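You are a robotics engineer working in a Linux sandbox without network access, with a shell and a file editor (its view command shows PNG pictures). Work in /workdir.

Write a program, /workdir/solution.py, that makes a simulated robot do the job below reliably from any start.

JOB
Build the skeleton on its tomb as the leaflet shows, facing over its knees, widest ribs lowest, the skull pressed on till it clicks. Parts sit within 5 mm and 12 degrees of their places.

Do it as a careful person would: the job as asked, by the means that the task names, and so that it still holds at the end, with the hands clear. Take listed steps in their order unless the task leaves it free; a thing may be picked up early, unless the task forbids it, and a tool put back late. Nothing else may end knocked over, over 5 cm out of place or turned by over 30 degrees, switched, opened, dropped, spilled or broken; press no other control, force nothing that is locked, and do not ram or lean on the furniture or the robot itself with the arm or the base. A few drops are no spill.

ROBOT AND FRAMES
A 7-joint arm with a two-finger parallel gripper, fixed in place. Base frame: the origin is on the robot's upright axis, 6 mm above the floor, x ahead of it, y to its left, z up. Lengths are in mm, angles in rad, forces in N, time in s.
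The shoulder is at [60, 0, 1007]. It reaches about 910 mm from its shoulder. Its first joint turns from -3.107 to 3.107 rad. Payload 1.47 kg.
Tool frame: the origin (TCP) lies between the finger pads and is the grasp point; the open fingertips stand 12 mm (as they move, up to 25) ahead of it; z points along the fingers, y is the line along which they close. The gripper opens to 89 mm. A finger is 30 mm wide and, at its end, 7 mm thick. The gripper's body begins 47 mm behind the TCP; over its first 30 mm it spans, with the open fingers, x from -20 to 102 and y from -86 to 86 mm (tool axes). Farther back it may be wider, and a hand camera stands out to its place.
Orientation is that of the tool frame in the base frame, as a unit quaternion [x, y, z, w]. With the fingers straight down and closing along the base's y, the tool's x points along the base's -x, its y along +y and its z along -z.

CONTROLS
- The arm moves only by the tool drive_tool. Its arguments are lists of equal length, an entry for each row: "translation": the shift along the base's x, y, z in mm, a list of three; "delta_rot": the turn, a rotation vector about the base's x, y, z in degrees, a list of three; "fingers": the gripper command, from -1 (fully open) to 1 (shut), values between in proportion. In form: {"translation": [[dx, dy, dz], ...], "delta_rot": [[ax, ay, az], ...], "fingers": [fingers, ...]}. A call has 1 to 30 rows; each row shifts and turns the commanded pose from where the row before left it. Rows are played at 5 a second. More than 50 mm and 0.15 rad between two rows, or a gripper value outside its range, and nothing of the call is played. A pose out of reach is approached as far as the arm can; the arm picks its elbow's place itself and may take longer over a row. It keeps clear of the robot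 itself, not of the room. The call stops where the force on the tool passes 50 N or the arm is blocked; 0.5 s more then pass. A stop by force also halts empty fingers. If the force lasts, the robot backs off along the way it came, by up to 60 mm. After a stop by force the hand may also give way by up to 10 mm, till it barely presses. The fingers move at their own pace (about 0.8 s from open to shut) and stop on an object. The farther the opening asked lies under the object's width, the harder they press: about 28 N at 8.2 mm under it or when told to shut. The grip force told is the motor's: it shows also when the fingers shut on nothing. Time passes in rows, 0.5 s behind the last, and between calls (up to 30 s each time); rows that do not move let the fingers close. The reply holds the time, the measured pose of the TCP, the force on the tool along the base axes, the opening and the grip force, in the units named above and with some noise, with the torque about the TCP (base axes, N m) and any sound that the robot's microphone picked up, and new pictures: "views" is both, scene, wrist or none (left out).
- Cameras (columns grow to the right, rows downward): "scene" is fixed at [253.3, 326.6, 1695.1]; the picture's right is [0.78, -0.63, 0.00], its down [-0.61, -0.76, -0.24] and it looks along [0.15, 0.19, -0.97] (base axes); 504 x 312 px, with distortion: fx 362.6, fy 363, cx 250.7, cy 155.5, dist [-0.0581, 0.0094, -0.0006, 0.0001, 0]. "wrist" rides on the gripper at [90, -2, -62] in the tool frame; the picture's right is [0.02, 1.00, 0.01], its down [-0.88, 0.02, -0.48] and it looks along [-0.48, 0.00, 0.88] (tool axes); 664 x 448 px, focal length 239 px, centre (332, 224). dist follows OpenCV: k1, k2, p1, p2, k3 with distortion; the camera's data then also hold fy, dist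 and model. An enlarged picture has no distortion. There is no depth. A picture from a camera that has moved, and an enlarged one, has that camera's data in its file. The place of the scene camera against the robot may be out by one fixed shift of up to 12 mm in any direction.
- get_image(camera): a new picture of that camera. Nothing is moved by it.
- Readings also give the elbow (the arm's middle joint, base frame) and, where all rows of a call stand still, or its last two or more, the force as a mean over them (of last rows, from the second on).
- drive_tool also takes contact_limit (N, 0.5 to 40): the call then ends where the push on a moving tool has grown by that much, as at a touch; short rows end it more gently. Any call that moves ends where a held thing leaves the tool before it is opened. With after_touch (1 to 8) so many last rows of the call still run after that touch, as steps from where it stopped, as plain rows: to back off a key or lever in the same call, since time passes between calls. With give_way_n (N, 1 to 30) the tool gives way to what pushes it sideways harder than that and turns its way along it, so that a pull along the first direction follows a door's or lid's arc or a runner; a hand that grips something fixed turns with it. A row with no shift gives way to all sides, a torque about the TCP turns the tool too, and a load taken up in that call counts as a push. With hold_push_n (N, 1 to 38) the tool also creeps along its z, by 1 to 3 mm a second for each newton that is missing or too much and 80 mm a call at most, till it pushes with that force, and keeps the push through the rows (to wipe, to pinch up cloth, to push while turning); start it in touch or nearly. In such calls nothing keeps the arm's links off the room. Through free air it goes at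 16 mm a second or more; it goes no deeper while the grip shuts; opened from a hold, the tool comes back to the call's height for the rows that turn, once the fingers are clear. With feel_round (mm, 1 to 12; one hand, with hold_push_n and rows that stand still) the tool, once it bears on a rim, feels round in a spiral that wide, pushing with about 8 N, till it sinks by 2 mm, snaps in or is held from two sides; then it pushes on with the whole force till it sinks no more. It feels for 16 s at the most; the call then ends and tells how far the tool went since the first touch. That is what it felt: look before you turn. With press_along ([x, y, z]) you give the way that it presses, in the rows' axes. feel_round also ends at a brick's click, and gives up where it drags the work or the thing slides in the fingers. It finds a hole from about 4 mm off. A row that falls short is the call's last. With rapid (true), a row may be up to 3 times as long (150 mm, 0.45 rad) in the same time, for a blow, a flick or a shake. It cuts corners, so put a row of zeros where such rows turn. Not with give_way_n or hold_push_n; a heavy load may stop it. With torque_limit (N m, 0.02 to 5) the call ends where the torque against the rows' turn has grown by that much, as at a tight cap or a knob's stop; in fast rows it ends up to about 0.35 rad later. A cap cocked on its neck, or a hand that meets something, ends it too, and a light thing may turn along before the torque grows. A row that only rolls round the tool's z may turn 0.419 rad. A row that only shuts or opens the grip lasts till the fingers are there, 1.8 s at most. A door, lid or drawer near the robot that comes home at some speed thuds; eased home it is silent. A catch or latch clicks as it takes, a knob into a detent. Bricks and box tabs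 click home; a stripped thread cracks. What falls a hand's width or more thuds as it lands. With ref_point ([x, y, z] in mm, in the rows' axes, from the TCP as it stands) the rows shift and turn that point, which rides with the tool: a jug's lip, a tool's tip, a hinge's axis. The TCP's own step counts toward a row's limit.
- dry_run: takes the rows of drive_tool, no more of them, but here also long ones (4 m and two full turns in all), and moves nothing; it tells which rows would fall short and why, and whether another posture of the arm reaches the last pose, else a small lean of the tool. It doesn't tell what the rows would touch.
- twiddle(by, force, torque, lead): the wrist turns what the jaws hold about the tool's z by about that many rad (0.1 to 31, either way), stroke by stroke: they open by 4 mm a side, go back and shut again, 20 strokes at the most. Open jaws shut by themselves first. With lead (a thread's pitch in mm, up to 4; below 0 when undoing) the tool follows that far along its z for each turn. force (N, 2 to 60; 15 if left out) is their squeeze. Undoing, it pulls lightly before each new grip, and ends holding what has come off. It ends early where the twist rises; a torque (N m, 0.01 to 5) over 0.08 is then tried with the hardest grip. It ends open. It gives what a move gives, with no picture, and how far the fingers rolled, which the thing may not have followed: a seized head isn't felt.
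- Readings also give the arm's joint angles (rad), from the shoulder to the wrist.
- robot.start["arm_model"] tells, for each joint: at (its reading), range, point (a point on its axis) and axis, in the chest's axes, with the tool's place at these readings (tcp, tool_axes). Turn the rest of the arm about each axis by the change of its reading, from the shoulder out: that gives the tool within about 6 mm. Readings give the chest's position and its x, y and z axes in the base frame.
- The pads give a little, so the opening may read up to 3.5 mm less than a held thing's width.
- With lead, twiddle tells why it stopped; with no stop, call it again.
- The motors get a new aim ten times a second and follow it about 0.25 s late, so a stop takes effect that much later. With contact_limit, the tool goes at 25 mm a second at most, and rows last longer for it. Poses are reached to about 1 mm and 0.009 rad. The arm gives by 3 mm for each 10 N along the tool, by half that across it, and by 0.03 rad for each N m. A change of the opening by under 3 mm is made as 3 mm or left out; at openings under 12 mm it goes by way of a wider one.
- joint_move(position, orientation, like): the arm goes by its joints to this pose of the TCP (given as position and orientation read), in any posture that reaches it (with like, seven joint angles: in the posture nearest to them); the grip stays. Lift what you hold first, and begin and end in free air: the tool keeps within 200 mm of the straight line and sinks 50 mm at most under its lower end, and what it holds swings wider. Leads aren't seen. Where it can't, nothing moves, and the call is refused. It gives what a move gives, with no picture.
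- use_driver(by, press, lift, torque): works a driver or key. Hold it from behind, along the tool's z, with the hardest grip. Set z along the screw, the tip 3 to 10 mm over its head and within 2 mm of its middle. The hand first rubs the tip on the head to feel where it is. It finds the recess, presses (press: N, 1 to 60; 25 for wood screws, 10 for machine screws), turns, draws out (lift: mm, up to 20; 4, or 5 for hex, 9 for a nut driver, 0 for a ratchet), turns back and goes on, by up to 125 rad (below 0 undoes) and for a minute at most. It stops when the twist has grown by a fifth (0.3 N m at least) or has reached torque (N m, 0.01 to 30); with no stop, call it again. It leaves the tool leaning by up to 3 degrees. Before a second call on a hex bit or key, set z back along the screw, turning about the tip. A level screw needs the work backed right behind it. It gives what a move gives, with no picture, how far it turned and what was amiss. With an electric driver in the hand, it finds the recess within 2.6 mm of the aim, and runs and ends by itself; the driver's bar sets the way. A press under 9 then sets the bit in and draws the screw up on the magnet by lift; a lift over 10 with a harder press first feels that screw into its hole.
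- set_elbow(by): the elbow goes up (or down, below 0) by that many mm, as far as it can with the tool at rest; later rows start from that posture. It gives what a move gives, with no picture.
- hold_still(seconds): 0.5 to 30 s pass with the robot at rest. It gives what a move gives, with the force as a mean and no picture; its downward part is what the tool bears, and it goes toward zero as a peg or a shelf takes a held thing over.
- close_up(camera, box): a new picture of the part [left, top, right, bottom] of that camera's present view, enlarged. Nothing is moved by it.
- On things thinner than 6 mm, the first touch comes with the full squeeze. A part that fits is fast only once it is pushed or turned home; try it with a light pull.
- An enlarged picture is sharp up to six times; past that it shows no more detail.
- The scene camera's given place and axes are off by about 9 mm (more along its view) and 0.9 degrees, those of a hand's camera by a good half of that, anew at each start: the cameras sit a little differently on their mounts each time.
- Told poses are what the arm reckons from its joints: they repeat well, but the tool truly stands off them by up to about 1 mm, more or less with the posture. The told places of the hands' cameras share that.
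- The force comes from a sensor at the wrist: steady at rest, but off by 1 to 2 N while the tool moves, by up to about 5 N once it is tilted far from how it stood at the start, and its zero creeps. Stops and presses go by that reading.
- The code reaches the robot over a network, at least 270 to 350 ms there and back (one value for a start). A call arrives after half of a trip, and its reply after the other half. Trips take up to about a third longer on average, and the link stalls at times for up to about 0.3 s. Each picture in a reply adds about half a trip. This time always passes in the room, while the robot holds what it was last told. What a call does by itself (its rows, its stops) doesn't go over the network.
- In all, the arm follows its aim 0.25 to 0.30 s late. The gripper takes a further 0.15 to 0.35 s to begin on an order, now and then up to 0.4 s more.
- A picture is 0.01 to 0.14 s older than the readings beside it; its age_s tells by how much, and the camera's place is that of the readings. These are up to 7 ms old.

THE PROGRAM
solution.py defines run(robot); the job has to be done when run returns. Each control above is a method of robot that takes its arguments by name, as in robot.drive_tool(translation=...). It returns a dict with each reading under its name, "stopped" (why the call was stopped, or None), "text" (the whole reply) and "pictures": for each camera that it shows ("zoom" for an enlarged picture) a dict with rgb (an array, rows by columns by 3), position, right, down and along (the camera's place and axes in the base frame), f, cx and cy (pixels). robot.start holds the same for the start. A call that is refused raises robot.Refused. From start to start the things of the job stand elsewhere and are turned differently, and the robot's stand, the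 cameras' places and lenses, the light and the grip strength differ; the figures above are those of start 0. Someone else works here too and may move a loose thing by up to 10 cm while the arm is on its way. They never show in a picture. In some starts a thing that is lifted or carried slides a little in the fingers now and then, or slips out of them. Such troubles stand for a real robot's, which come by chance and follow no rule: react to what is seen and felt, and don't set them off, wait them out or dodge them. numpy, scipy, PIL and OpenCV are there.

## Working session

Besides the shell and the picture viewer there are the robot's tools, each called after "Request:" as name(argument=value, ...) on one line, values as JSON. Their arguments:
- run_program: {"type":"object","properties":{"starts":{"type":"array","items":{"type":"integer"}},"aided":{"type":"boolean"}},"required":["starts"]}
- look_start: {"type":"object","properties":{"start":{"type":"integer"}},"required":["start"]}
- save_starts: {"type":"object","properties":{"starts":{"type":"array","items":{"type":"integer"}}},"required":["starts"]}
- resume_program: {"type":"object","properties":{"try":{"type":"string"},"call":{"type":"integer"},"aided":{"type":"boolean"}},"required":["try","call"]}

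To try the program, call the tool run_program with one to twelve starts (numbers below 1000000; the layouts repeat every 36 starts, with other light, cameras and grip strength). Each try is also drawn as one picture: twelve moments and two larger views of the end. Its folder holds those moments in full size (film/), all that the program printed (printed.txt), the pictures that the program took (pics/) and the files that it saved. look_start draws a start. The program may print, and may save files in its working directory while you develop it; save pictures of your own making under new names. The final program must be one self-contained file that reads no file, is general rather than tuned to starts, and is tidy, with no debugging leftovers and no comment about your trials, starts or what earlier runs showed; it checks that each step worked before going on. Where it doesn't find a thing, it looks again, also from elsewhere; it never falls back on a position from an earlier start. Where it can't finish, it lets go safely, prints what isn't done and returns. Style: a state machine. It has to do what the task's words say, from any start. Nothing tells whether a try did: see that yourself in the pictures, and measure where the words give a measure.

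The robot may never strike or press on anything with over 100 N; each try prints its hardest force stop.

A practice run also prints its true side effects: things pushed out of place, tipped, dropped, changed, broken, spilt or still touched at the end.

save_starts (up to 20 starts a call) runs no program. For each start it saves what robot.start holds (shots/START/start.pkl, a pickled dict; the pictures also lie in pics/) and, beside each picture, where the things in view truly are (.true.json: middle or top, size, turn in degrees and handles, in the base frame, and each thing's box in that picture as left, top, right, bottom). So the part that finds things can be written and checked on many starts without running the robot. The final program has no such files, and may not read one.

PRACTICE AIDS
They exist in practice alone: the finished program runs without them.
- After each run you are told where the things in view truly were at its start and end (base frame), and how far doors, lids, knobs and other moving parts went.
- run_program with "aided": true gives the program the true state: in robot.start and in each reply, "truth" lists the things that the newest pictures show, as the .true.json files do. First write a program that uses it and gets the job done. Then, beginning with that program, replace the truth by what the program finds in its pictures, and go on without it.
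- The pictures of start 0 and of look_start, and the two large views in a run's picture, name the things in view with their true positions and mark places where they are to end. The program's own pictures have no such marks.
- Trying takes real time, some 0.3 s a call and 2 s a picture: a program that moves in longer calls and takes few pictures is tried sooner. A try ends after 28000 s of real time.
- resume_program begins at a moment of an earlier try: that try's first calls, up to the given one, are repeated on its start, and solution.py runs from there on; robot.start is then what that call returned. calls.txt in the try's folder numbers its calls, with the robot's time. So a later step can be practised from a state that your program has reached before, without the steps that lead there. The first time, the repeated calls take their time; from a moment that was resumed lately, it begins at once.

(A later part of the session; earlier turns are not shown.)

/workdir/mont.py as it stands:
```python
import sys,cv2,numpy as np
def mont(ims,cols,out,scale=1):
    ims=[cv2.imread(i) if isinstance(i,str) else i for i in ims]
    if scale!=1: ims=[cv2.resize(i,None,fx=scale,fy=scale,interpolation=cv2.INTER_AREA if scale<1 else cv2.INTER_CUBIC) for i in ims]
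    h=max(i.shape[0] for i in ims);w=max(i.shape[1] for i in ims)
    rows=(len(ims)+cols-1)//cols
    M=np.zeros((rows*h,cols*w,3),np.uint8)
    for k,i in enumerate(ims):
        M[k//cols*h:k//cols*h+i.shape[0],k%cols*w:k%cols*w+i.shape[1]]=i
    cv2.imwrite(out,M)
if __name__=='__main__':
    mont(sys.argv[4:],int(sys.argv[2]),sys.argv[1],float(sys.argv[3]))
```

Request:
run_program(starts=[22,36,37,39,40,41,42,43,44,45,46,47])

```text
start 22: the program ran to its end; ended at 1133 s after 577 calls; force stops 0; side effects: none; picture: runs/032_start22/film.png
truly, at the start (base frame, mm): stone tomb middle [512.0, 320.0, 829.0], turned -45.0 degrees; pelvis middle [615.0, 223.0, 748.0], turned 145.0 degrees; vertebra middle [322.0, 316.0, 743.0], turned 45.0 degrees; vertebra middle [698.0, 253.0, 743.0], turned -73.0 degrees; wide rib ring middle [493.0, 113.0, 744.0], turned 40.0 degrees; middle rib ring middle [308.0, 501.0, 744.0], turned 127.0 degrees; narrow rib ring middle [431.0, 154.0, 744.0], turned -162.0 degrees; shoulder bone middle [529.0, 164.0, 744.0], turned 9.0 degrees; skeleton leg middle [374.0, 464.0, 783.0], turned -60.0 degrees; skeleton arm middle [453.0, 486.0, 835.0], turned -60.0 degrees; skeleton leg middle [399.0, 422.0, 783.0], turned -60.0 degrees; skeleton arm middle [492.0, 509.0, 835.0], turned -60.0 degrees; skull middle [609.0, 362.0, 761.0], turned 11.0 degrees
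truly, at the end (base frame, mm): stone tomb middle [512.0, 320.0, 829.0], turned -45.0 degrees; pelvis middle [522.0, 330.0, 819.0], turned -46.0 degrees; vertebra middle [522.0, 330.0, 835.0], turned 45.0 degrees; vertebra middle [522.0, 330.0, 846.0], turned 134.0 degrees; wide rib ring middle [512.0, 320.0, 859.0], turned -45.0 degrees; middle rib ring middle [513.0, 321.0, 873.0], turned 135.0 degrees; narrow rib ring middle [514.0, 322.0, 888.0], turned -45.0 degrees; shoulder bone middle [522.0, 330.0, 902.0], turned -45.0 degrees; skeleton leg middle [462.0, 301.0, 783.0], turned -45.0 degrees; skeleton arm middle [562.0, 289.0, 934.0], turned -45.0 degrees; skeleton leg middle [493.0, 270.0, 783.0], turned -45.0 degrees; skeleton arm middle [482.0, 371.0, 935.0], turned 135.0 degrees; skull middle [520.0, 328.0, 933.0], turned -45.0 degrees; skeleton leaflet middle [734.0, 511.0, 878.0], turned -53.0 degrees; limb holder middle [454.0, 483.0, 773.0], turned -60.0 degrees
CARRY: the bone has slipped out
All bones are on the tomb and the skull has clicked.

start 36: the program ran to its end; ended at 1813 s after 1050 calls; force stops 0; side effects: none; picture: runs/032_start36/film.png
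truly, at the start (base frame, mm): stone tomb middle [404.0, 500.0, 820.0], turned -55.0 degrees; pelvis middle [270.0, 467.0, 743.0], turned -118.0 degrees; vertebra middle [485.0, 615.0, 739.0], turned -90.0 degrees; vertebra middle [305.0, 521.0, 739.0], turned -53.0 degrees; wide rib ring middle [216.0, 669.0, 740.0], turned -150.0 degrees; middle rib ring middle [442.0, 313.0, 740.0], turned -125.0 degrees; narrow rib ring middle [564.0, 457.0, 740.0], turned 90.0 degrees; shoulder bone middle [506.0, 586.0, 740.0], turned 27.0 degrees; skeleton leg middle [248.0, 603.0, 777.0], turned -46.0 degrees; skeleton arm middle [315.0, 641.0, 826.0], turned -46.0 degrees; skeleton leg middle [280.0, 569.0, 777.0], turned -46.0 degrees; skeleton arm middle [345.0, 670.0, 826.0], turned -46.0 degrees; skull middle [337.0, 389.0, 756.0], turned 44.0 degrees; limb holder middle [317.0, 638.0, 767.0], turned -46.0 degrees
truly, at the end (base frame, mm): stone tomb middle [405.0, 500.0, 820.0], turned -54.0 degrees; pelvis middle [416.0, 508.0, 811.0], turned -55.0 degrees; vertebra middle [416.0, 508.0, 826.0], turned -55.0 degrees; vertebra middle [331.0, 516.0, 743.0], turned -115.0 degrees; wide rib ring middle [216.0, 669.0, 740.0], turned -150.0 degrees; middle rib ring middle [442.0, 313.0, 740.0], turned -125.0 degrees; narrow rib ring middle [564.0, 457.0, 740.0], turned 90.0 degrees; shoulder bone middle [506.0, 586.0, 740.0], turned 27.0 degrees; skeleton leg middle [356.0, 489.0, 777.0], turned -54.0 degrees; skeleton arm middle [315.0, 641.0, 826.0], turned -46.0 degrees; skeleton leg middle [380.0, 456.0, 777.0], turned -54.0 degrees; skeleton arm middle [345.0, 670.0, 826.0], turned -46.0 degrees; skull middle [337.0, 389.0, 756.0], turned 44.0 degrees; limb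 holder middle [317.0, 638.0, 767.0], turned -46.0 degrees; skeleton leaflet middle [588.0, 772.0, 868.0], turned -30.0 degrees; pumpkin knob middle [188.0, 754.0, 748.0], turned 111.0 degrees
CARRY: the bone has slipped out
CARRY: the bone has slipped out
CHOOSE: no vertebra is found
CHOOSE: no vertebra is found
CHOOSE: no vertebra is found
CHOOSE: no vertebra is found
Not done: vertebra, wide rib ring, middle rib ring, narrow rib ring, shoulder bone, skull, arm, arm, the skull's click

start 37: the program ran to its end; ended at 1192 s after 628 calls; force stops 0; side effects: none; picture: runs/032_start37/film.png
truly, at the start (base frame, mm): stone tomb middle [257.0, 416.0, 831.0], turned -26.0 degrees; pelvis middle [435.0, 271.0, 746.0], turned 153.0 degrees; vertebra middle [447.0, 565.0, 741.0], turned -20.0 degrees; vertebra middle [235.0, 349.0, 741.0], turned 122.0 degrees; wide rib ring middle [539.0, 483.0, 743.0], turned -63.0 degrees; middle rib ring middle [471.0, 403.0, 743.0], turned 92.0 degrees; narrow rib ring middle [331.0, 322.0, 743.0], turned -84.0 degrees; shoulder bone middle [354.0, 515.0, 742.0], turned 61.0 degrees; skeleton leg middle [148.0, 626.0, 783.0], turned -46.0 degrees; skeleton arm middle [223.0, 668.0, 838.0], turned -46.0 degrees; skeleton leg middle [184.0, 589.0, 783.0], turned -46.0 degrees; skeleton arm middle [258.0, 701.0, 838.0], turned -46.0 degrees; skull middle [303.0, 544.0, 760.0], turned -134.0 degrees; limb holder middle [226.0, 665.0, 773.0], turned -46.0 degrees
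truly, at the end (base frame, mm): stone tomb middle [257.0, 416.0, 831.0], turned -26.0 degrees; pelvis middle [264.0, 429.0, 821.0], turned 154.0 degrees; vertebra middle [263.0, 430.0, 838.0], turned -115.0 degrees; vertebra middle [264.0, 429.0, 850.0], turned 155.0 degrees; wide rib ring middle [257.0, 416.0, 863.0], turned -25.0 degrees; middle rib ring middle [257.0, 417.0, 878.0], turned -26.0 degrees; narrow rib ring middle [259.0, 418.0, 893.0], turned -26.0 degrees; shoulder bone middle [264.0, 430.0, 908.0], turned -26.0 degrees; skeleton leg middle [215.0, 380.0, 783.0], turned -26.0 degrees; skeleton arm middle [318.0, 403.0, 943.0], turned -25.0 degrees; skeleton leg middle [256.0, 360.0, 783.0], turned -26.0 degrees; skeleton arm middle [209.0, 455.0, 942.0], turned 154.0 degrees; skull middle [262.0, 426.0, 941.0], turned -26.0 degrees
CARRY: the bone has slipped out
All bones are on the tomb and the skull has clicked.

start 39: the program ran to its end; ended at 976 s after 506 calls; force stops 0; side effects: none; picture: runs/032_start39/film.png
truly, at the start (base frame, mm): stone tomb middle [284.0, 417.0, 825.0], turned -58.0 degrees; pelvis middle [408.0, 513.0, 746.0], turned -96.0 degrees; vertebra middle [477.0, 409.0, 742.0], turned -109.0 degrees; vertebra middle [299.0, 252.0, 742.0], turned 137.0 degrees; wide rib ring middle [528.0, 339.0, 743.0], turned 163.0 degrees; middle rib ring middle [359.0, 538.0, 743.0], turned 35.0 degrees; narrow rib ring middle [180.0, 327.0, 743.0], turned 127.0 degrees; shoulder bone middle [399.0, 283.0, 743.0], turned 172.0 degrees; skeleton leg middle [189.0, 527.0, 781.0], turned -34.0 degrees; skeleton arm middle [249.0, 580.0, 831.0], turned -34.0 degrees; skeleton leg middle [229.0, 501.0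, 781.0], turned -34.0 degrees; skeleton arm middle [273.0, 616.0, 831.0], turned -34.0 degrees; skull middle [138.0, 437.0, 759.0], turned -166.0 degrees; limb holder middle [252.0, 577.0, 771.0], turned -34.0 degrees; battery candle middle [68.0, 749.0, 770.0], turned 79.0 degrees; pumpkin knob middle [164.0, 719.0, 750.0], turned -177.0 degrees
truly, at the end (base frame, mm): stone tomb middle [284.0, 417.0, 825.0], turned -58.0 degrees; pelvis middle [296.0, 424.0, 816.0], turned 122.0 degrees; vertebra middle [296.0, 425.0, 831.0], turned 122.0 degrees; wide rib ring middle [284.0, 417.0, 854.0], turned -58.0 degrees; middle rib ring middle [286.0, 418.0, 868.0], turned -58.0 degrees; narrow rib ring middle [286.0, 419.0, 882.0], turned -58.0 degrees; shoulder bone middle [296.0, 425.0, 896.0], turned 122.0 degrees; skeleton leg middle [256.0, 374.0, 781.0], turned -58.0 degrees; skeleton arm middle [267.0, 472.0, 928.0], turned 122.0 degrees; skeleton leg middle [234.0, 410.0, 781.0], turned -58.0 degrees; skeleton arm middle [326.0, 378.0, 928.0], turned -58.0 degrees; skull middle [294.0, 423.0, 926.0], turned -58.0 degrees; limb holder middle [252.0, 578.0, 771.0], turned -33.0 degrees
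GRIP: the fingers did not close on the vertebra
All bones are on the tomb and the skull has clicked.

start 40: the program ran to its end; ended at 3309 s after 1559 calls; force stops 0; side effects: none; picture: runs/032_start40/film.png
truly, at the start (base frame, mm): stone tomb middle [538.0, 410.0, 825.0], turned -133.0 degrees; pelvis middle [430.0, 385.0, 742.0], turned 145.0 degrees; vertebra middle [668.0, 336.0, 737.0], turned -43.0 degrees; vertebra middle [440.0, 516.0, 737.0], turned -163.0 degrees; wide rib ring middle [384.0, 321.0, 739.0], turned 132.0 degrees; middle rib ring middle [439.0, 216.0, 739.0], turned -120.0 degrees; narrow rib ring middle [274.0, 495.0, 739.0], turned 106.0 degrees; shoulder bone middle [474.0, 295.0, 739.0], turned -49.0 degrees; skeleton leg middle [336.0, 574.0, 778.0], turned -52.0 degrees; skeleton arm middle [413.0, 607.0, 832.0], turned -52.0 degrees; skeleton leg middle [367.0, 534.0, 778.0], turned -52.0 degrees; skeleton arm middle [449.0, 636.0, 832.0], turned -52.0 degrees; skull middle [221.0, 596.0, 756.0], turned 143.0 degrees
truly, at the end (base frame, mm): stone tomb middle [538.0, 410.0, 825.0], turned -133.0 degrees; pelvis middle [549.0, 400.0, 816.0], turned -133.0 degrees; wide rib ring middle [539.0, 410.0, 856.0], turned -133.0 degrees; middle rib ring middle [539.0, 409.0, 871.0], turned -133.0 degrees; narrow rib ring middle [540.0, 408.0, 885.0], turned -133.0 degrees; shoulder bone middle [549.0, 400.0, 900.0], turned 47.0 degrees; skeleton leg middle [517.0, 460.0, 779.0], turned -133.0 degrees; skeleton arm middle [635.0, 482.0, 738.0], turned -167.0 degrees; skeleton leg middle [487.0, 428.0, 779.0], turned -133.0 degrees; skeleton arm middle [507.0, 356.0, 930.0], turned -133.0 degrees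; skull middle [547.0, 402.0, 932.0], turned -134.0 degrees; skeleton leaflet middle [705.0, 638.0, 872.0], turned -41.0 degrees; limb holder middle [415.0, 604.0, 768.0], turned -52.0 degrees; pumpkin knob middle [366.0, 735.0, 746.0], turned 98.0 degrees
CARRY: the bone has slipped out
ADAPT: the arm has slid too far in the fingers
Not done: arm

start 41: the program ran to its end; ended at 883 s after 433 calls; force stops 0; side effects: none; picture: runs/032_start41/film.png
truly, at the start (base frame, mm): stone tomb middle [510.0, 379.0, 829.0], turned 101.0 degrees; pelvis middle [272.0, 305.0, 750.0], turned 58.0 degrees; vertebra middle [466.0, 214.0, 746.0], turned -34.0 degrees; vertebra middle [464.0, 498.0, 746.0], turned 94.0 degrees; wide rib ring middle [186.0, 595.0, 747.0], turned 150.0 degrees; middle rib ring middle [310.0, 242.0, 747.0], turned -44.0 degrees; narrow rib ring middle [537.0, 271.0, 747.0], turned 5.0 degrees; shoulder bone middle [349.0, 323.0, 747.0], turned -35.0 degrees; skeleton leg middle [240.0, 464.0, 785.0], turned -38.0 degrees; skeleton arm middle [303.0, 512.0, 836.0], turned -38.0 degrees; skeleton leg middle [277.0, 435.0, 785.0], turned -38.0 degrees; skeleton arm middle [331.0, 547.0, 836.0], turned -38.0 degrees; skull middle [161.0, 437.0, 763.0], turned -74.0 degrees
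truly, at the end (base frame, mm): stone tomb middle [510.0, 379.0, 829.0], turned 101.0 degrees; pelvis middle [496.0, 376.0, 820.0], turned -80.0 degrees; vertebra middle [497.0, 376.0, 836.0], turned 11.0 degrees; vertebra middle [497.0, 376.0, 846.0], turned -79.0 degrees; wide rib ring middle [510.0, 379.0, 859.0], turned 101.0 degrees; middle rib ring middle [509.0, 379.0, 873.0], turned 101.0 degrees; narrow rib ring middle [508.0, 378.0, 887.0], turned 101.0 degrees; shoulder bone middle [496.0, 376.0, 900.0], turned 101.0 degrees; skeleton leg middle [560.0, 367.0, 785.0], turned 101.0 degrees; skeleton arm middle [507.0, 321.0, 933.0], turned -79.0 degrees; skeleton leg middle [552.0, 409.0, 785.0], turned 101.0 degrees; skeleton arm middle [486.0, 431.0, 932.0], turned 101.0 degrees; skull middle [499.0, 377.0, 931.0], turned 101.0 degrees; skeleton leaflet middle [589.0, 596.0, 883.0], turned -49.0 degrees
All bones are on the tomb and the skull has clicked.

start 42: the program ran to its end; ended at 860 s after 446 calls; force stops 0; side effects: none; picture: runs/032_start42/film.png
truly, at the start (base frame, mm): stone tomb middle [436.0, 419.0, 842.0], turned -63.0 degrees; pelvis middle [534.0, 498.0, 760.0], turned 60.0 degrees; vertebra middle [361.0, 340.0, 755.0], turned 16.0 degrees; vertebra middle [420.0, 114.0, 755.0], turned 130.0 degrees; wide rib ring middle [496.0, 241.0, 757.0], turned -6.0 degrees; middle rib ring middle [417.0, 185.0, 757.0], turned 160.0 degrees; narrow rib ring middle [397.0, 266.0, 757.0], turned 169.0 degrees; shoulder bone middle [647.0, 311.0, 756.0], turned -8.0 degrees; skeleton leg middle [302.0, 569.0, 796.0], turned -71.0 degrees; skeleton arm middle [384.0, 576.0, 849.0], turned -71.0 degrees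; skeleton leg middle [318.0, 522.0, 796.0], turned -71.0 degrees; skeleton arm middle [428.0, 591.0, 849.0], turned -71.0 degrees; skull middle [255.0, 418.0, 773.0], turned -162.0 degrees; limb holder middle [385.0, 572.0, 786.0], turned -71.0 degrees; skeleton leaflet middle [715.0, 550.0, 876.0], turned -52.0 degrees
truly, at the end (base frame, mm): stone tomb middle [436.0, 419.0, 842.0], turned -63.0 degrees; pelvis middle [449.0, 425.0, 833.0], turned -63.0 degrees; vertebra middle [450.0, 426.0, 849.0], turned 117.0 degrees; wide rib ring middle [436.0, 419.0, 873.0], turned -63.0 degrees; middle rib ring middle [437.0, 419.0, 888.0], turned -63.0 degrees; narrow rib ring middle [438.0, 421.0, 902.0], turned -63.0 degrees; shoulder bone middle [449.0, 426.0, 916.0], turned -63.0 degrees; skeleton leg middle [383.0, 416.0, 796.0], turned -63.0 degrees; skeleton arm middle [423.0, 478.0, 950.0], turned 117.0 degrees; skeleton leg middle [402.0, 377.0, 796.0], turned -63.0 degrees; skeleton arm middle [475.0, 374.0, 950.0], turned -63.0 degrees; skull middle [446.0, 424.0, 948.0], turned -63.0 degrees; limb holder middle [385.0, 572.0, 786.0], turned -71.0 degrees; battery candle middle [223.0, 686.0, 788.0], turned 143.0 degrees; pumpkin knob middle [290.0, 695.0, 765.0], turned 163.0 degrees
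All bones are on the tomb and the skull has clicked.

start 43: the program ran to its end; ended at 1669 s after 795 calls; force stops 0; side effects: none; picture: runs/032_start43/film.png
truly, at the start (base frame, mm): stone tomb middle [264.0, 398.0, 836.0], turned 102.0 degrees; pelvis middle [424.0, 355.0, 751.0], turned 8.0 degrees; vertebra middle [233.0, 668.0, 746.0], turned -66.0 degrees; vertebra middle [496.0, 426.0, 746.0], turned 15.0 degrees; wide rib ring middle [265.0, 284.0, 748.0], turned -104.0 degrees; middle rib ring middle [80.0, 573.0, 748.0], turned 118.0 degrees; narrow rib ring middle [424.0, 222.0, 748.0], turned 93.0 degrees; shoulder bone middle [169.0, 337.0, 747.0], turned -28.0 degrees; skeleton leg middle [140.0, 515.0, 788.0], turned -43.0 degrees; skeleton arm middle [212.0, 561.0, 842.0], turned -43.0 degrees; skeleton leg middle [178.0, 480.0, 788.0], turned -43.0 degrees; skeleton arm middle [243.0, 596.0, 842.0], turned -43.0 degrees; skull middle [350.0, 567.0, 765.0], turned -12.0 degrees; limb holder middle [214.0, 558.0, 778.0], turned -43.0 degrees; skeleton leaflet middle [531.0, 634.0, 875.0], turned -39.0 degrees
truly, at the end (base frame, mm): stone tomb middle [264.0, 398.0, 836.0], turned 102.0 degrees; pelvis middle [250.0, 395.0, 826.0], turned 102.0 degrees; vertebra middle [250.0, 395.0, 842.0], turned 12.0 degrees; vertebra middle [358.0, 425.0, 746.0], turned -151.0 degrees; wide rib ring middle [265.0, 284.0, 748.0], turned -104.0 degrees; middle rib ring middle [80.0, 573.0, 748.0], turned 118.0 degrees; narrow rib ring middle [424.0, 222.0, 748.0], turned 93.0 degrees; shoulder bone middle [169.0, 337.0, 747.0], turned -28.0 degrees; skeleton leg middle [308.0, 431.0, 788.0], turned 102.0 degrees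; skeleton arm middle [212.0, 561.0, 842.0], turned -42.0 degrees; skeleton leg middle [318.0, 387.0, 788.0], turned 102.0 degrees; skeleton arm middle [243.0, 595.0, 842.0], turned -42.0 degrees; skull middle [350.0, 567.0, 765.0], turned -12.0 degrees; limb holder middle [214.0, 557.0, 778.0], turned -42.0 degrees; skeleton leaflet middle [531.0, 634.0, 875.0], turned -39.0 degrees; pumpkin knob middle [142.0, 639.0, 754.0], turned 127.0 degrees
CARRY: the bone has slipped out
NUDGE: there is no way to take the vertebra
NUDGE: there is no way to take the vertebra
NUDGE: there is no way to take the vertebra
NUDGE: there is no way to take the vertebra
NUDGE: there is no way to take the vertebra
NUDGE: there is no way to take the vertebra
NUDGE: there is no way to take the vertebra
NUDGE: there is no way to take the vertebra
NUDGE: there is no way to take the vertebra
NUDGE: there is no way to take the vertebra
NUDGE: there is no way to take the vertebra
NUDGE: there is no way to take the vertebra
NUDGE: there is no way to take the vertebra
NUDGE: there is no way to take the vertebra
NUDGE: there is no way to take the vertebra
Not done: vertebra, wide rib ring, middle rib ring, narrow rib ring, shoulder bone, skull, arm, arm, the skull's click

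start 44: the program ran to its end; ended at 939 s after 465 calls; force stops 0; side effects: none; picture: runs/032_start44/film.png
truly, at the start (base frame, mm): stone tomb middle [351.0, 459.0, 834.0], turned -135.0 degrees; pelvis middle [432.0, 181.0, 758.0], turned 113.0 degrees; vertebra middle [476.0, 225.0, 754.0], turned 11.0 degrees; vertebra middle [447.0, 245.0, 754.0], turned -65.0 degrees; wide rib ring middle [314.0, 246.0, 755.0], turned 67.0 degrees; middle rib ring middle [403.0, 318.0, 755.0], turned -14.0 degrees; narrow rib ring middle [186.0, 410.0, 755.0], turned -136.0 degrees; shoulder bone middle [501.0, 413.0, 755.0], turned 55.0 degrees; skeleton leg middle [237.0, 524.0, 791.0], turned -20.0 degrees; skeleton arm middle [280.0, 587.0, 840.0], turned -20.0 degrees; skeleton leg middle [281.0, 509.0, 791.0], turned -20.0 degrees; skeleton arm middle [295.0, 627.0, 840.0], turned -20.0 degrees; skull middle [99.0, 565.0, 771.0], turned -17.0 degrees; limb holder middle [284.0, 585.0, 782.0], turned -20.0 degrees
truly, at the end (base frame, mm): stone tomb middle [372.0, 437.0, 834.0], turned -134.0 degrees; pelvis middle [382.0, 429.0, 825.0], turned -135.0 degrees; vertebra middle [382.0, 428.0, 840.0], turned 45.0 degrees; vertebra middle [382.0, 428.0, 851.0], turned 136.0 degrees; wide rib ring middle [372.0, 438.0, 862.0], turned -134.0 degrees; middle rib ring middle [373.0, 437.0, 876.0], turned -134.0 degrees; narrow rib ring middle [374.0, 435.0, 889.0], turned -134.0 degrees; shoulder bone middle [382.0, 428.0, 902.0], turned 46.0 degrees; skeleton leg middle [354.0, 484.0, 792.0], turned -134.0 degrees; skeleton arm middle [345.0, 389.0, 933.0], turned -134.0 degrees; skeleton leg middle [326.0, 455.0, 792.0], turned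 -134.0 degrees; skeleton arm middle [418.0, 467.0, 933.0], turned 46.0 degrees; skull middle [380.0, 430.0, 932.0], turned -135.0 degrees
All bones are on the tomb and the skull has clicked.

start 45: the program ran to its end; ended at 819 s after 427 calls; force stops 0; side effects: none; picture: runs/032_start45/film.png
truly, at the start (base frame, mm): stone tomb middle [325.0, 357.0, 818.0], turned -91.0 degrees; pelvis middle [387.0, 505.0, 745.0], turned -121.0 degrees; vertebra middle [429.0, 502.0, 740.0], turned -73.0 degrees; vertebra middle [192.0, 309.0, 740.0], turned -137.0 degrees; wide rib ring middle [508.0, 264.0, 742.0], turned -22.0 degrees; middle rib ring middle [371.0, 237.0, 742.0], turned 147.0 degrees; narrow rib ring middle [392.0, 161.0, 742.0], turned -57.0 degrees; shoulder bone middle [491.0, 375.0, 741.0], turned -105.0 degrees; skeleton leg middle [158.0, 459.0, 777.0], turned -56.0 degrees; skeleton arm middle [228.0, 483.0, 824.0], turned -56.0 degrees; skeleton leg middle [183.0, 422.0, 777.0], turned -56.0 degrees; skeleton arm middle [262.0, 506.0, 824.0], turned -56.0 degrees; skull middle [269.0, 592.0, 757.0], turned 158.0 degrees; limb holder middle [230.0, 480.0, 768.0], turned -56.0 degrees
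truly, at the end (base frame, mm): stone tomb middle [326.0, 357.0, 818.0], turned -91.0 degrees; pelvis middle [339.0, 357.0, 810.0], turned 88.0 degrees; vertebra middle [339.0, 357.0, 834.0], turned 179.0 degrees; vertebra middle [339.0, 357.0, 824.0], turned -1.0 degrees; wide rib ring middle [325.0, 357.0, 845.0], turned -91.0 degrees; middle rib ring middle [327.0, 357.0, 858.0], turned -91.0 degrees; narrow rib ring middle [328.0, 357.0, 871.0], turned -91.0 degrees; shoulder bone middle [339.0, 357.0, 884.0], turned 89.0 degrees; skeleton leg middle [282.0, 377.0, 777.0], turned -91.0 degrees; skeleton arm middle [338.0, 305.0, 914.0], turned -91.0 degrees; skeleton leg middle [281.0, 338.0, 777.0], turned -91.0 degrees; skeleton arm middle [339.0, 409.0, 914.0], turned 89.0 degrees; skull middle [336.0, 357.0, 913.0], turned -91.0 degrees; limb holder middle [230.0, 479.0, 768.0], turned -56.0 degrees
All bones are on the tomb and the skull has clicked.

start 46: the program ran to its end; ended at 1161 s after 577 calls; force stops 0; side effects: none; picture: runs/032_start46/film.png
truly, at the start (base frame, mm): stone tomb middle [367.0, 444.0, 837.0], turned -137.0 degrees; pelvis middle [247.0, 347.0, 751.0], turned 22.0 degrees; vertebra middle [462.0, 414.0, 746.0], turned 123.0 degrees; vertebra middle [135.0, 384.0, 746.0], turned 123.0 degrees; wide rib ring middle [335.0, 255.0, 748.0], turned 81.0 degrees; middle rib ring middle [472.0, 302.0, 748.0], turned 135.0 degrees; narrow rib ring middle [485.0, 469.0, 748.0], turned 43.0 degrees; shoulder bone middle [442.0, 216.0, 747.0], turned -8.0 degrees; skeleton leg middle [245.0, 511.0, 788.0], turned -39.0 degrees; skeleton arm middle [314.0, 562.0, 844.0], turned -39.0 degrees; skeleton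 leg middle [285.0, 478.0, 788.0], turned -39.0 degrees; skeleton arm middle [344.0, 599.0, 844.0], turned -39.0 degrees; skull middle [94.0, 542.0, 765.0], turned 16.0 degrees; limb holder middle [317.0, 559.0, 778.0], turned -39.0 degrees; skeleton leaflet middle [572.0, 606.0, 873.0], turned -41.0 degrees
truly, at the end (base frame, mm): stone tomb middle [375.0, 398.0, 837.0], turned -108.0 degrees; pelvis middle [389.0, 394.0, 827.0], turned -110.0 degrees; vertebra middle [390.0, 393.0, 843.0], turned -18.0 degrees; vertebra middle [390.0, 394.0, 855.0], turned -18.0 degrees; wide rib ring middle [375.0, 399.0, 869.0], turned -108.0 degrees; middle rib ring middle [375.0, 398.0, 884.0], turned -108.0 degrees; narrow rib ring middle [377.0, 398.0, 899.0], turned -108.0 degrees; shoulder bone middle [389.0, 393.0, 914.0], turned -108.0 degrees; skeleton leg middle [333.0, 436.0, 788.0], turned -108.0 degrees; skeleton arm middle [408.0, 451.0, 948.0], turned 72.0 degrees; skeleton leg middle [319.0, 393.0, 788.0], turned -108.0 degrees; skeleton arm middle [370.0, 336.0, 948.0], turned -108.0 degrees; skull middle [386.0, 395.0, 947.0], turned -109.0 degrees; skeleton leaflet middle [572.0, 606.0, 873.0], turned -41.0 degrees; limb holder middle [316.0, 559.0, 778.0], turned -39.0 degrees
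APPROACH: the skull is no longer as it was
All bones are on the tomb and the skull has clicked.

start 47: the program ran to its end; ended at 2362 s after 1397 calls; force stops 0; side effects: none; picture: runs/032_start47/film.png
truly, at the start (base frame, mm): stone tomb middle [434.0, 389.0, 833.0], turned -57.0 degrees; pelvis middle [168.0, 430.0, 750.0], turned 162.0 degrees; vertebra middle [249.0, 560.0, 745.0], turned -34.0 degrees; vertebra middle [407.0, 219.0, 745.0], turned -96.0 degrees; wide rib ring middle [321.0, 314.0, 747.0], turned -20.0 degrees; middle rib ring middle [465.0, 281.0, 747.0], turned -97.0 degrees; narrow rib ring middle [637.0, 329.0, 747.0], turned 57.0 degrees; shoulder bone middle [464.0, 523.0, 746.0], turned -144.0 degrees; skeleton leg middle [279.0, 490.0, 786.0], turned -48.0 degrees; skeleton arm middle [352.0, 528.0, 839.0], turned -48.0 degrees; skeleton leg middle [313.0, 453.0, 786.0], turned -48.0 degrees; skeleton arm middle [386.0, 559.0, 839.0], turned -48.0 degrees; skull middle [523.0, 302.0, 763.0], turned 157.0 degrees
truly, at the end (base frame, mm): stone tomb middle [434.0, 389.0, 833.0], turned -57.0 degrees; pelvis middle [447.0, 398.0, 823.0], turned -57.0 degrees; vertebra middle [447.0, 398.0, 850.0], turned -57.0 degrees; vertebra middle [447.0, 397.0, 839.0], turned 123.0 degrees; wide rib ring middle [435.0, 389.0, 863.0], turned -57.0 degrees; middle rib ring middle [435.0, 390.0, 878.0], turned -57.0 degrees; narrow rib ring middle [437.0, 391.0, 893.0], turned -57.0 degrees; shoulder bone middle [447.0, 398.0, 907.0], turned 123.0 degrees; skeleton leg middle [381.0, 381.0, 786.0], turned -57.0 degrees; skeleton arm middle [415.0, 447.0, 940.0], turned 123.0 degrees; skeleton leg middle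 [405.0, 345.0, 786.0], turned -57.0 degrees; skeleton arm middle [478.0, 348.0, 940.0], turned -57.0 degrees; skull middle [444.0, 396.0, 939.0], turned -58.0 degrees; limb holder middle [355.0, 525.0, 776.0], turned -47.0 degrees; skeleton leaflet middle [614.0, 632.0, 876.0], turned -34.0 degrees
CARRY: the bone has slipped out
CARRY: the bone has slipped out
CHOOSE: no vertebra is found
CARRY: the bone has slipped out
CARRY: the bone has slipped out
All bones are on the tomb and the skull has clicked.
```

```bash
cd /workdir && ls && wc -l src/* && cat lg.sh mk.sh ov.py && ls runs | tail -15
```

```text
__pycache__
dev
lg.sh
mk.sh
mont.py
ov.py
pics
runs
shots
show.py
solution.py
src
start0
tmp
     8 src/00_about.py
   116 src/10_geometry.py
   122 src/20_shapes.py
   170 src/22_kit.py
   114 src/25_hand.py
   243 src/30_vision.py
   232 src/35_search.py
   125 src/40_scene.py
   390 src/45_planner.py
   152 src/50_arm.py
   162 src/60_survey.py
   417 src/70_builder.py
  2251 total
#!/bin/bash
# lg.sh run : digest of a log from the first trouble on
awk '/STOP|!!|thud/{f=1} f' runs/$1/log.txt | grep -E 'STOP|!!|thud|plan |spot|NUDGE|LEAVE|END' | grep -v KEY.*stopped | sed -E 's/ +/ /g; s/ x \[.*//; s/; the commanded.*//' | cut -c1-130
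#!/bin/bash
# mk.sh [extra files]: build solution.py from src (+ dev extras)
cd /workdir; cat src/*.py "$@" > solution.py; python3 -m py_compile solution.py
import sys,cv2
from mont import mont
ims=[]
for n in sys.argv[4:]:
    im=cv2.imread(f'{sys.argv[1]}/f{int(n):03d}.jpg' if n.isdigit() else f'{sys.argv[1]}/{n}');ims+=[im[:,i:i+664] for i in range(0,im.shape[1],664)]
mont(ims,int(sys.argv[2]),'tmp/m.png',float(sys.argv[3]))
031_start21
031_start22
031_start23
032_start22
032_start36
032_start37
032_start39
032_start40
032_start41
032_start42
032_start43
032_start44
032_start45
032_start46
032_start47
```

```bash
cd /workdir && cat src/00_about.py src/70_builder.py
```

```text
"""Builds the skeleton kit on its tomb.

The hand camera finds the tomb, the limb holder and the bones by fitting their shapes to the edges
in its pictures. For each step of the leaflet a grip and a clear way are planned; the bone is seen
again under the hand, in the fingers and in its place. After a setback the table is looked over anew.
The state machine, Builder, is at the end of the file.
"""

# ---------------------------------------------------------------- the state machine

class State(Enum):
    SURVEY = auto()
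    MOVE_TOMB = auto()
    CHOOSE = auto()
    NUDGE = auto()
    APPROACH = auto()
    GRIP = auto()
    CARRY = auto()
    AIM = auto()
    ADAPT = auto()
    SET_DOWN = auto()
    LEAVE = auto()
    INSERT = auto()
    RELEASE = auto()
    PRESS = auto()
    INSPECT = auto()
    RECOVER = auto()
    GIVE_UP = auto()
    DONE = auto()


class Builder:
    """Each state has a method of its name, which does its work, checks it and gives the next state."""

    PATIENCE = 15  # setbacks in one step before the job is given up
    TRIES = 5      # to place a bone before it is put down and taken anew

    def __init__(self, robot):
        overhead = camera_pose(robot.start["pictures"]["scene"])
        level = robot.start["chest position"][2] - 270.0
        self.scene = Scene(apply(overhead, (0, 0, (level - overhead[2, 3]) / overhead[2, 2])))
        self.arm = Arm(robot, self.scene)
        self.surveyor = Surveyor(self.arm, self.scene)
        self.plan = None
        self.failed_grips = []
        self.setbacks = Counter()
        self.tries = self.tomb_moves = 0
        self.skull_home = False

    def run(self):
        state = State.SURVEY
        while state is not State.DONE:
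            if self.setbacks[self.step] >= self.PATIENCE:
                state = State.GIVE_UP
            try:
                state = getattr(self, state.name.lower())()
            except Exception as setback:  # whatever went wrong, the hand has to let go and get clear
                print(f"{state.name}: {setback}")
                self.setbacks[self.step] += 1
                state = State.DONE if state is State.GIVE_UP else State.RECOVER

    # ---- the states

    def survey(self):
        self.surveyor.survey()
        scene = self.scene
        cramped = flat_gap(flat_tree(scene.fixtures()), scene.leg_room()) < 4 and self.tomb_moves < 3
        far = self.arm.model.reach(scene.tomb.point(POST)) > EASY_REACH and not self.tomb_moves
        return State.MOVE_TOMB if (cramped or far) and self.step <= step_of(PELVIS) else State.CHOOSE

    def move_tomb(self):
        """Take most of the tomb's weight by its post and slide it to where it can be worked on."""
        arm, scene = self.arm, self.scene
        move = Planner(arm, scene, scene.tomb, *scene.placed).tomb_move()
        if move is None:
            return State.CHOOSE
        hold = inv(scene.tomb.pose) @ move[0]
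        arm.set_opening(30)
        arm.travel(raised(move[0], HOVER))
        self.measure_box(scene.tomb, [arm.look(scene.tomb.skin())])
        if arm.creep(scene.tomb.pose @ hold, stride=5) > 3:
            raise Setback("the fingers met something on their way to the post")
        unloaded, height = arm.force[2], arm.aim[2, 3]
        arm.move_fingers(0)
        while unloaded - arm.force[2] < 12 and arm.tool[2, 3] < height + 1.5 and arm.aim[2, 3] < height + 20:
            arm.drive(raised(arm.aim, 1.5))
        lift = arm.aim[2, 3] - height
        arm.drive(raised(move[1], lift), stride=3)
        arm.drive(move[1], stride=1.5)
        arm.move_fingers(30)
        scene.tomb.pose = move[1] @ inv(hold)
        self.tomb_moves += 1
        arm.drive(raised(arm.aim, HOVER), stride=10)
        return State.SURVEY

    def choose(self):
        """Plan the next move: clear the legs' room, else do the next step, else make its bone easier to take."""
        if step_of(SKULL) in self.scene.placed and not self.skull_home:
            return State.PRESS
        if self.step == len(STEPS):
            return State.INSPECT
        if not self.candidates():
            self.setbacks[self.step] += 3
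            raise Setback(f"no {STEPS[self.step][0].name} is found")
        self.plan = (cheapest(self.plan_aside(bone) for bone in self.scene.loose if self.hinders_legs(bone))
                     or self.plan_step() or cheapest(self.plan_aside(bone) for bone in self.candidates()))
        return State.APPROACH if self.plan else State.NUDGE

    def nudge(self):
        arm = self.arm
        bones = [bone for bone in self.candidates() if not self.scene.in_holder(bone)]
        if not bones:
            raise Setback(f"there is no way to take the {STEPS[self.step][0].name}")
        start, end = Planner(arm, self.scene, bones[0]).nudge(bones[0])
        arm.set_opening(0)
        arm.travel(drawn_back(start, HOVER))
        self.scene.loose.remove(bones[0])
        if arm.creep(start, stride=5) < 3:
            arm.creep(end, stride=4, limit=4)
        arm.drive(drawn_back(arm.aim, 40), stride=10)
        self.setbacks[self.step] += 1
        return State.SURVEY

    def approach(self):
        """Go over the bone and see that it is still as it was planned for."""
        arm, plan, bone = self.arm, self.plan, self.plan.bone
        self.failed_grips.append(plan.grip)
        arm.set_opening(plan.grip.opening)
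        arm.travel(drawn_back(bone.pose @ plan.grip.tool, HOVER), plan.pick_swivel)
        self.scene.loose.remove(bone)
        plan.bone = self.measure_loose(bone)
        if alike(plan.bone.pose, bone.pose, 3, 5):
            return State.GRIP
        self.scene.loose.append(plan.bone)
        self.failed_grips.pop()
        self.setbacks[self.step] += 0.3
        return State.CHOOSE

    def grip(self):
        arm, grip, bone = self.arm, self.plan.grip, self.plan.bone
        tool = bone.pose @ grip.tool
        if not arm.drive(tool, stride=5, contact_limit=5):
            if distance(arm.tool, tool) > 2.5:
                raise Setback(f"the fingers met something on their way to the {bone.shape.name}")
            arm.drive(raised(arm.aim, 0.8))
        before, unloaded = arm.tool, arm.force
        arm.move_fingers(0)
        if not -4.5 < arm.opening - grip.width < 2.5:
            raise Setback(f"the fingers did not close on the {bone.shape.name}")
        if not self.scene.in_holder(bone):
            arm.drive(raised(arm.aim, 20), stride=5, still=0)
        elif not arm.draw_out(unloaded):
            raise Setback(f"the {bone.shape.name} sticks in the holder")
        arm.held = bone.at(inv(before) @ bone.pose)
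        self.check_hold()
        self.tries = 0
        return State.CARRY

    def carry(self):
        arm, plan = self.arm, self.plan
        arm.travel(aiming(plan.goal.pose @ inv(arm.held.pose), plan.goal, plan.aside), plan.place_swivel)
        self.check_hold()
        return State.AIM

    def aim(self):
        """See how the bone sits in the fingers and, in the same picture, where its post or socket is."""
        arm, plan = self.arm, self.plan
        mouth = plan.goal.pose[:3, 3] + (0 if arm.held.shape.pegged else plan.goal.slide) * UP
        close = arm.look(np.r_[apply(arm.tool, arm.held.skin()), mouth + 12 * np.c_[circle(8), np.zeros(8)]], 5)
        held = self.measure_hold(close)
        if not alike(inv(arm.held.pose), plan.grip.tool, 3, 8):
            return State.ADAPT
        if not plan.goal.slide:
            return State.SET_DOWN
        plan.goal.pose = self.measure_seat(close, held) @ plan.goal.pose
        return State.INSERT

    def adapt(self):
        """The bone has slid in the fingers: go on if it can still be placed like that."""
        plan = self.plan
        grip = replace(plan.grip, tool=inv(self.arm.held.pose))
        nearly = replace(plan.goal, pose=raised(plan.goal.pose, 3))
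        cost, swivel, aside = Planner(self.arm, self.scene).placing(plan.bone, grip, nearly)
        self.tries += 1
        if cost == np.inf or self.tries > self.TRIES:
            raise Setback(f"the {plan.bone.shape.name} has slid too far in the fingers")
        self.plan = replace(plan, grip=grip, place_swivel=swivel, aside=aside)
        return State.CARRY

    def set_down(self):
        tool = self.plan.goal.pose @ inv(self.arm.held.pose)
        self.arm.drive(raised(tool, AIM_HEIGHT), stride=10)
        self.arm.creep(raised(tool, -0.5), stride=2)
        return State.LEAVE

    def leave(self):
        """Let go of a bone that is to be taken anew."""
        plan = self.plan
        self.open_and_withdraw()
        self.setbacks[self.step] += 0.7
        self.failed_grips = []
        if lean_of(plan.goal.pose) > 5 and not plan.bone.shape.pegged:
            return State.SURVEY
        self.scene.loose.append(self.measure_loose(plan.bone.at(plan.goal.pose)))
        return State.CHOOSE

    def insert(self):
        """Lower the bone home, looking before and after it enters; back off if it does not go."""
        arm, goal, kind = self.arm, self.plan.goal, self.plan.bone.shape
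        seat = goal.pose @ inv(arm.held.pose)
        arm.drive(raised(seat, goal.slide + AIM_HEIGHT), stride=10, still=0)
        arm.settle(raised(seat, goal.slide + 6))
        arm.settle(raised(seat, goal.slide + 2.5))
        arm.clicked = False
        home = (self.lined_up(1.6) and arm.creep(raised(seat, goal.slide - 7), stride=1.2) < 3
                and self.lined_up(2.5) and arm.creep(raised(seat, -0.5), stride=4) < (6 if kind is SKULL else 4))
        self.check_hold()
        if home:
            return State.LEAVE if goal.step is None else State.RELEASE
        arm.drive(raised(seat, goal.slide + AIM_HEIGHT), stride=6)
        arm.drive(aiming(seat, goal, self.plan.aside), stride=10, still=3)
        self.check_hold()
        self.tries += 1
        if self.tries > self.TRIES:
            raise Setback(f"the {kind.name} does not go home")
        return State.AIM

    def release(self):
        arm, scene, step = self.arm, self.scene, self.plan.goal.step
        self.open_and_withdraw()
        place = scene.place(step)
        seen = fit(place, [arm.look(place.skin())], (0.5, 0.5, 1, 1.5, 1.5, 4, 0), 4.0, scene.points(clutter=False))
        if seen.score < 0.35:
            raise Setback(f"the {place.shape.name} is not seen in its place")
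        scene.note_placed(step, seen)
        self.skull_home |= place.shape is SKULL and arm.clicked
        self.failed_grips = []
        return State.CHOOSE

    def press(self):
        """Press on the skull with shut fingers, ever harder and giving way sideways, till it clicks."""
        arm = self.arm
        crown = self.scene.place(step_of(SKULL)).point((0, 0, SKULL.skin()[:, 2].max()))
        tool = hand_pose(crown + tip_reach(0) * UP, arm.model.bearing(crown))
        arm.set_opening(0)
        arm.travel(raised(tool, 25))
        unloaded, arm.clicked = arm.force, False
        arm.creep(tool, stride=3)
        for _ in range(30):
            clicked = arm.clicked
            if (arm.force - unloaded)[2] > 44 or not arm.ease(-2.5, unloaded) or clicked:
                break
        arm.drive(raised(tool, 35), stride=6)
        self.skull_home = arm.clicked
        if not self.skull_home:
            raise Setback("the skull did not click")
        return State.CHOOSE

    def inspect(self):
        """Look at the skeleton from three sides. The stack is right if its top is."""
        scene = self.scene
        steps = [step for step, (kind, _) in enumerate(STEPS) if kind in (LEG, SHOULDERS, SKULL, ARM)]
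        views = self.surveyor.observe(np.vstack([scene.place(step).skin() for step in steps]), 3,
                                      without=(scene.tomb, *scene.placed))
        self.measure_box(scene.tomb, views)
        for step in steps:
            place, seen = scene.place(step), self.surveyor.see_place(step, views)
            if seen.score < 0.35 or not alike(seen.pose, place.pose, 4.5, 11):
                if place.shape.pegged:
                    del scene.placed[step]
                    raise Setback(f"one {place.shape.name} is out of place")
                print(f"Not confirmed: the {place.shape.name} is not seen in its place.")
        print("All bones are on the tomb and the skull has clicked.")
        return State.DONE

    def recover(self):
        self.let_go()
        return State.SURVEY

    def give_up(self):
        undone = [kind.name for step, (kind, _) in enumerate(STEPS) if step not in self.scene.placed]
        print("Not done:", ", ".join(undone + ["the skull's click"] * (not self.skull_home)) or "the last check")
        self.let_go()
        return State.DONE

    # ---- what to do next

    @property
    def step(self):
        return self.scene.step

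    def candidates(self):
        return [bone for bone in self.scene.loose if bone.shape is STEPS[self.step][0]]

    def goals(self, step):
        """Where to let go of a step's bone: on its seat or, where the hand cannot get that far, low on the post."""
        scene, place = self.scene, self.scene.place(step)
        if place.shape is ARM:
            place.pose = scene.built(step_of(SHOULDERS)).pose @ inv(scene.place(step_of(SHOULDERS)).pose) @ place.pose
        slide = PEG_LENGTH * place.scale if place.shape.pegged else scene.tomb.point(POST)[2] - place.position[2]
        return [Goal(raised(place.pose, short) @ turn("z", yaw), step, slide - short, 4 + short / 8 if short else 0)
                for yaw in place.shape.symmetries for short in np.arange(0, max(slide - 58, 1), 14)]

    def plan_step(self):
        """The best plan for the next step. Of a pair of limbs, the first leaves the other the side that suits it."""
        arm, scene, kind, bones = self.arm, self.scene, STEPS[self.step][0], self.candidates()
        sides, plans = self.scene.open_steps(kind), []
        for bone, step in itertools.product(bones, sides):
            plan = Planner(arm, scene, bone).plan(bone, self.goals(step), self.failed_grips)
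            if plan and len(bones) == len(sides) == 2:
                sequel = Planner(arm, scene, *bones).plan(bones[bone is bones[0]], self.goals(sum(sides) - step))
                plan.cost += sequel.cost if sequel else 30
            plans.append(plan)
        return cheapest(plans)

    def hinders_legs(self, bone):
        """Whether a bone lies where a leg goes, or would be shut in by it."""
        room = self.scene.leg_room()
        gap = flat_gap(flat_tree(bone.skin()), room)
        if gap > 50 or bone.shape is LEG or self.scene.in_holder(bone):
            return False
        with_legs = Planner(self.arm, self.scene, bone, reserved=room)
        return gap < 6 or not with_legs.plan(bone, self.goals(step_of(bone.shape)))

    def plan_aside(self, bone):
        goals = [goal for step in self.scene.open_steps(bone.shape) for goal in self.goals(step)]
        return Planner(self.arm, self.scene, bone).plan_aside(bone, goals, self.failed_grips)

    # ---- checks

    def holding(self):
        """Whether the fingers are still on the bone, and not shut or on the post."""
        return self.arm.held is not None and self.arm.opening > 0.62 * self.plan.grip.width

    def check_hold(self):
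        if not self.holding():
            raise Setback(f"the {self.plan.bone.shape.name} is no longer in the fingers")

    def measure_loose(self, bone):
        """See exactly how a bone lies under the hand."""
        lean = 3 if lean_of(bone.pose) > 0.01 or bone.shape.pegged else 0
        seen = fit(bone, [self.arm.look(bone.skin(), 15)], (4, 4, 0.1, lean, lean, 8, 0), 4.0,
                   self.scene.points(clutter=False))
        if seen.score < FOUND:
            raise Setback(f"the {bone.shape.name} is no longer as it was")
        return self.scene.as_gripped(seen)

    def measure_hold(self, view):
        """See how the bone sits in the fingers; it counts as slid or tipped only if that fits the picture better.
        How a limb is tipped is hard to see, so at first it is taken to be as it was gripped."""
        held, middle = self.arm.held, self.plan.grip.middle
        play = 0 if held.shape.pegged and self.tries < 2 else 2

        def fitted(offset, spread, reach):
            guess = held.at(view.tool @ pose(offset[:3]) @ turn_about(middle, offset[3:]) @ held.pose)
            return fit(guess, [view], spread, reach, axes=view.tool[:3, :3], pivot=apply(view.tool, middle))

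        seen, dice = fitted(np.zeros(6), (0.4, 1, 0.4, 2, play, 4, 0), 2.0), np.random.default_rng(0)
        for count, (tips, far) in enumerate(itertools.product((False, True), np.linspace(0, 1.5, 70))):
            if count and seen.score > 0.8:
                break
            offset = dice.normal(size=6) * (4 * far, 1, 5 * far, 2.5, 22 * far * tips, 3) * (far > 0)
            slid = fitted(offset, (3, 1, 3, 3, 8 if tips or play else 0, 5, 0), 4.0)
            if slid.score > seen.score + (0.1 if count else 0.05):
                seen = slid
        if seen.score < FOUND:
            raise Setback(f"the {seen.shape.name} is not seen well in the fingers")
        self.arm.held = seen.at(inv(view.tool) @ seen.pose)
        return seen

    def lined_up(self, within):
        """Whether the held bone is seen upright, with its hole or the tip of its peg on the goal's line."""
        self.check_hold()
        held = self.measure_hold(self.arm.look(apply(self.arm.tool, self.arm.held.skin())))
        entry = held.point((0, 0, -PEG_LENGTH * held.shape.pegged))
        return norm((entry - self.plan.goal.pose[:3, 3])[:2]) < within and lean_of(held.pose) < 10

    def measure_box(self, box, views, *held):
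        """See where the tomb or the holder is now, unless it is hidden. Gives how it has moved."""
        others = np.vstack([self.scene.points(box, clutter=False)] + [bone.skin() for bone in held])
        if not in_sight(box, views, others):
            return np.eye(4)
        before, seen = box.pose, fit(box, views, (3, 3, 0, 0, 0, 2, 0), 3.0, others)
        if seen.score < 0.4:
            raise Setback(f"the {'tomb' if box.shape is TOMB else 'holder'} is no longer where it was")
        box.pose = seen.pose
        return seen.pose @ inv(before)

    def measure_seat(self, close, held):
        """See where the tomb, holder or shoulder bone is that is to take the held bone. Gives how it has moved."""
        scene, step = self.scene, step_of(SHOULDERS)
        box = scene.holder if self.plan.goal.step is None else scene.tomb
        views, others = [close, self.arm.look(box.skin())], np.r_[scene.points(step, clutter=False), held.skin()]
        if held.shape is not ARM or box is scene.holder or not in_sight(scene.built(step), views, others):
            return self.measure_box(box, views, held)
        before = scene.built(step)
        seen = fit(before, views, (1, 1, 0.2, 0.3, 0.5, 2, 0), 3.0, others)
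        if seen.score < 0.4:
            raise Setback("the shoulder bone is no longer where it was")
        scene.note_placed(step, seen)
        return seen.pose @ inv(before.pose)

    # ---- letting go

    def open_and_withdraw(self):
        self.arm.move_fingers(self.plan.grip.opening - 4)
        self.arm.held = None
        self.arm.drive(drawn_back(self.arm.aim, self.plan.goal.retreat), stride=10, still=3)

    def let_go(self):
        """Get the hand clear, laying whatever it holds on a free part of the table."""
        arm = self.arm
        arm.drive(still=4)
        if self.holding() and arm.draw_out(arm.force) and self.holding():
            bone = arm.held.at(hand_pose(arm.tool[:3, 3], arm.model.bearing(self.scene.middle), 10) @ arm.held.pose)
            tool = cheapest(Planner(arm, self.scene).free_goals(bone, [bone.pose])).pose @ inv(arm.held.pose)
            arm.travel(raised(tool, 40))
            arm.drive(raised(tool, -20), stride=3, contact_limit=3)
        arm.move_fingers(max(arm.opening + PLAY, 30))
        arm.held = None
        arm.drive(drawn_back(arm.aim, 40), stride=8)


def run(robot):
    Builder(robot).run()
```

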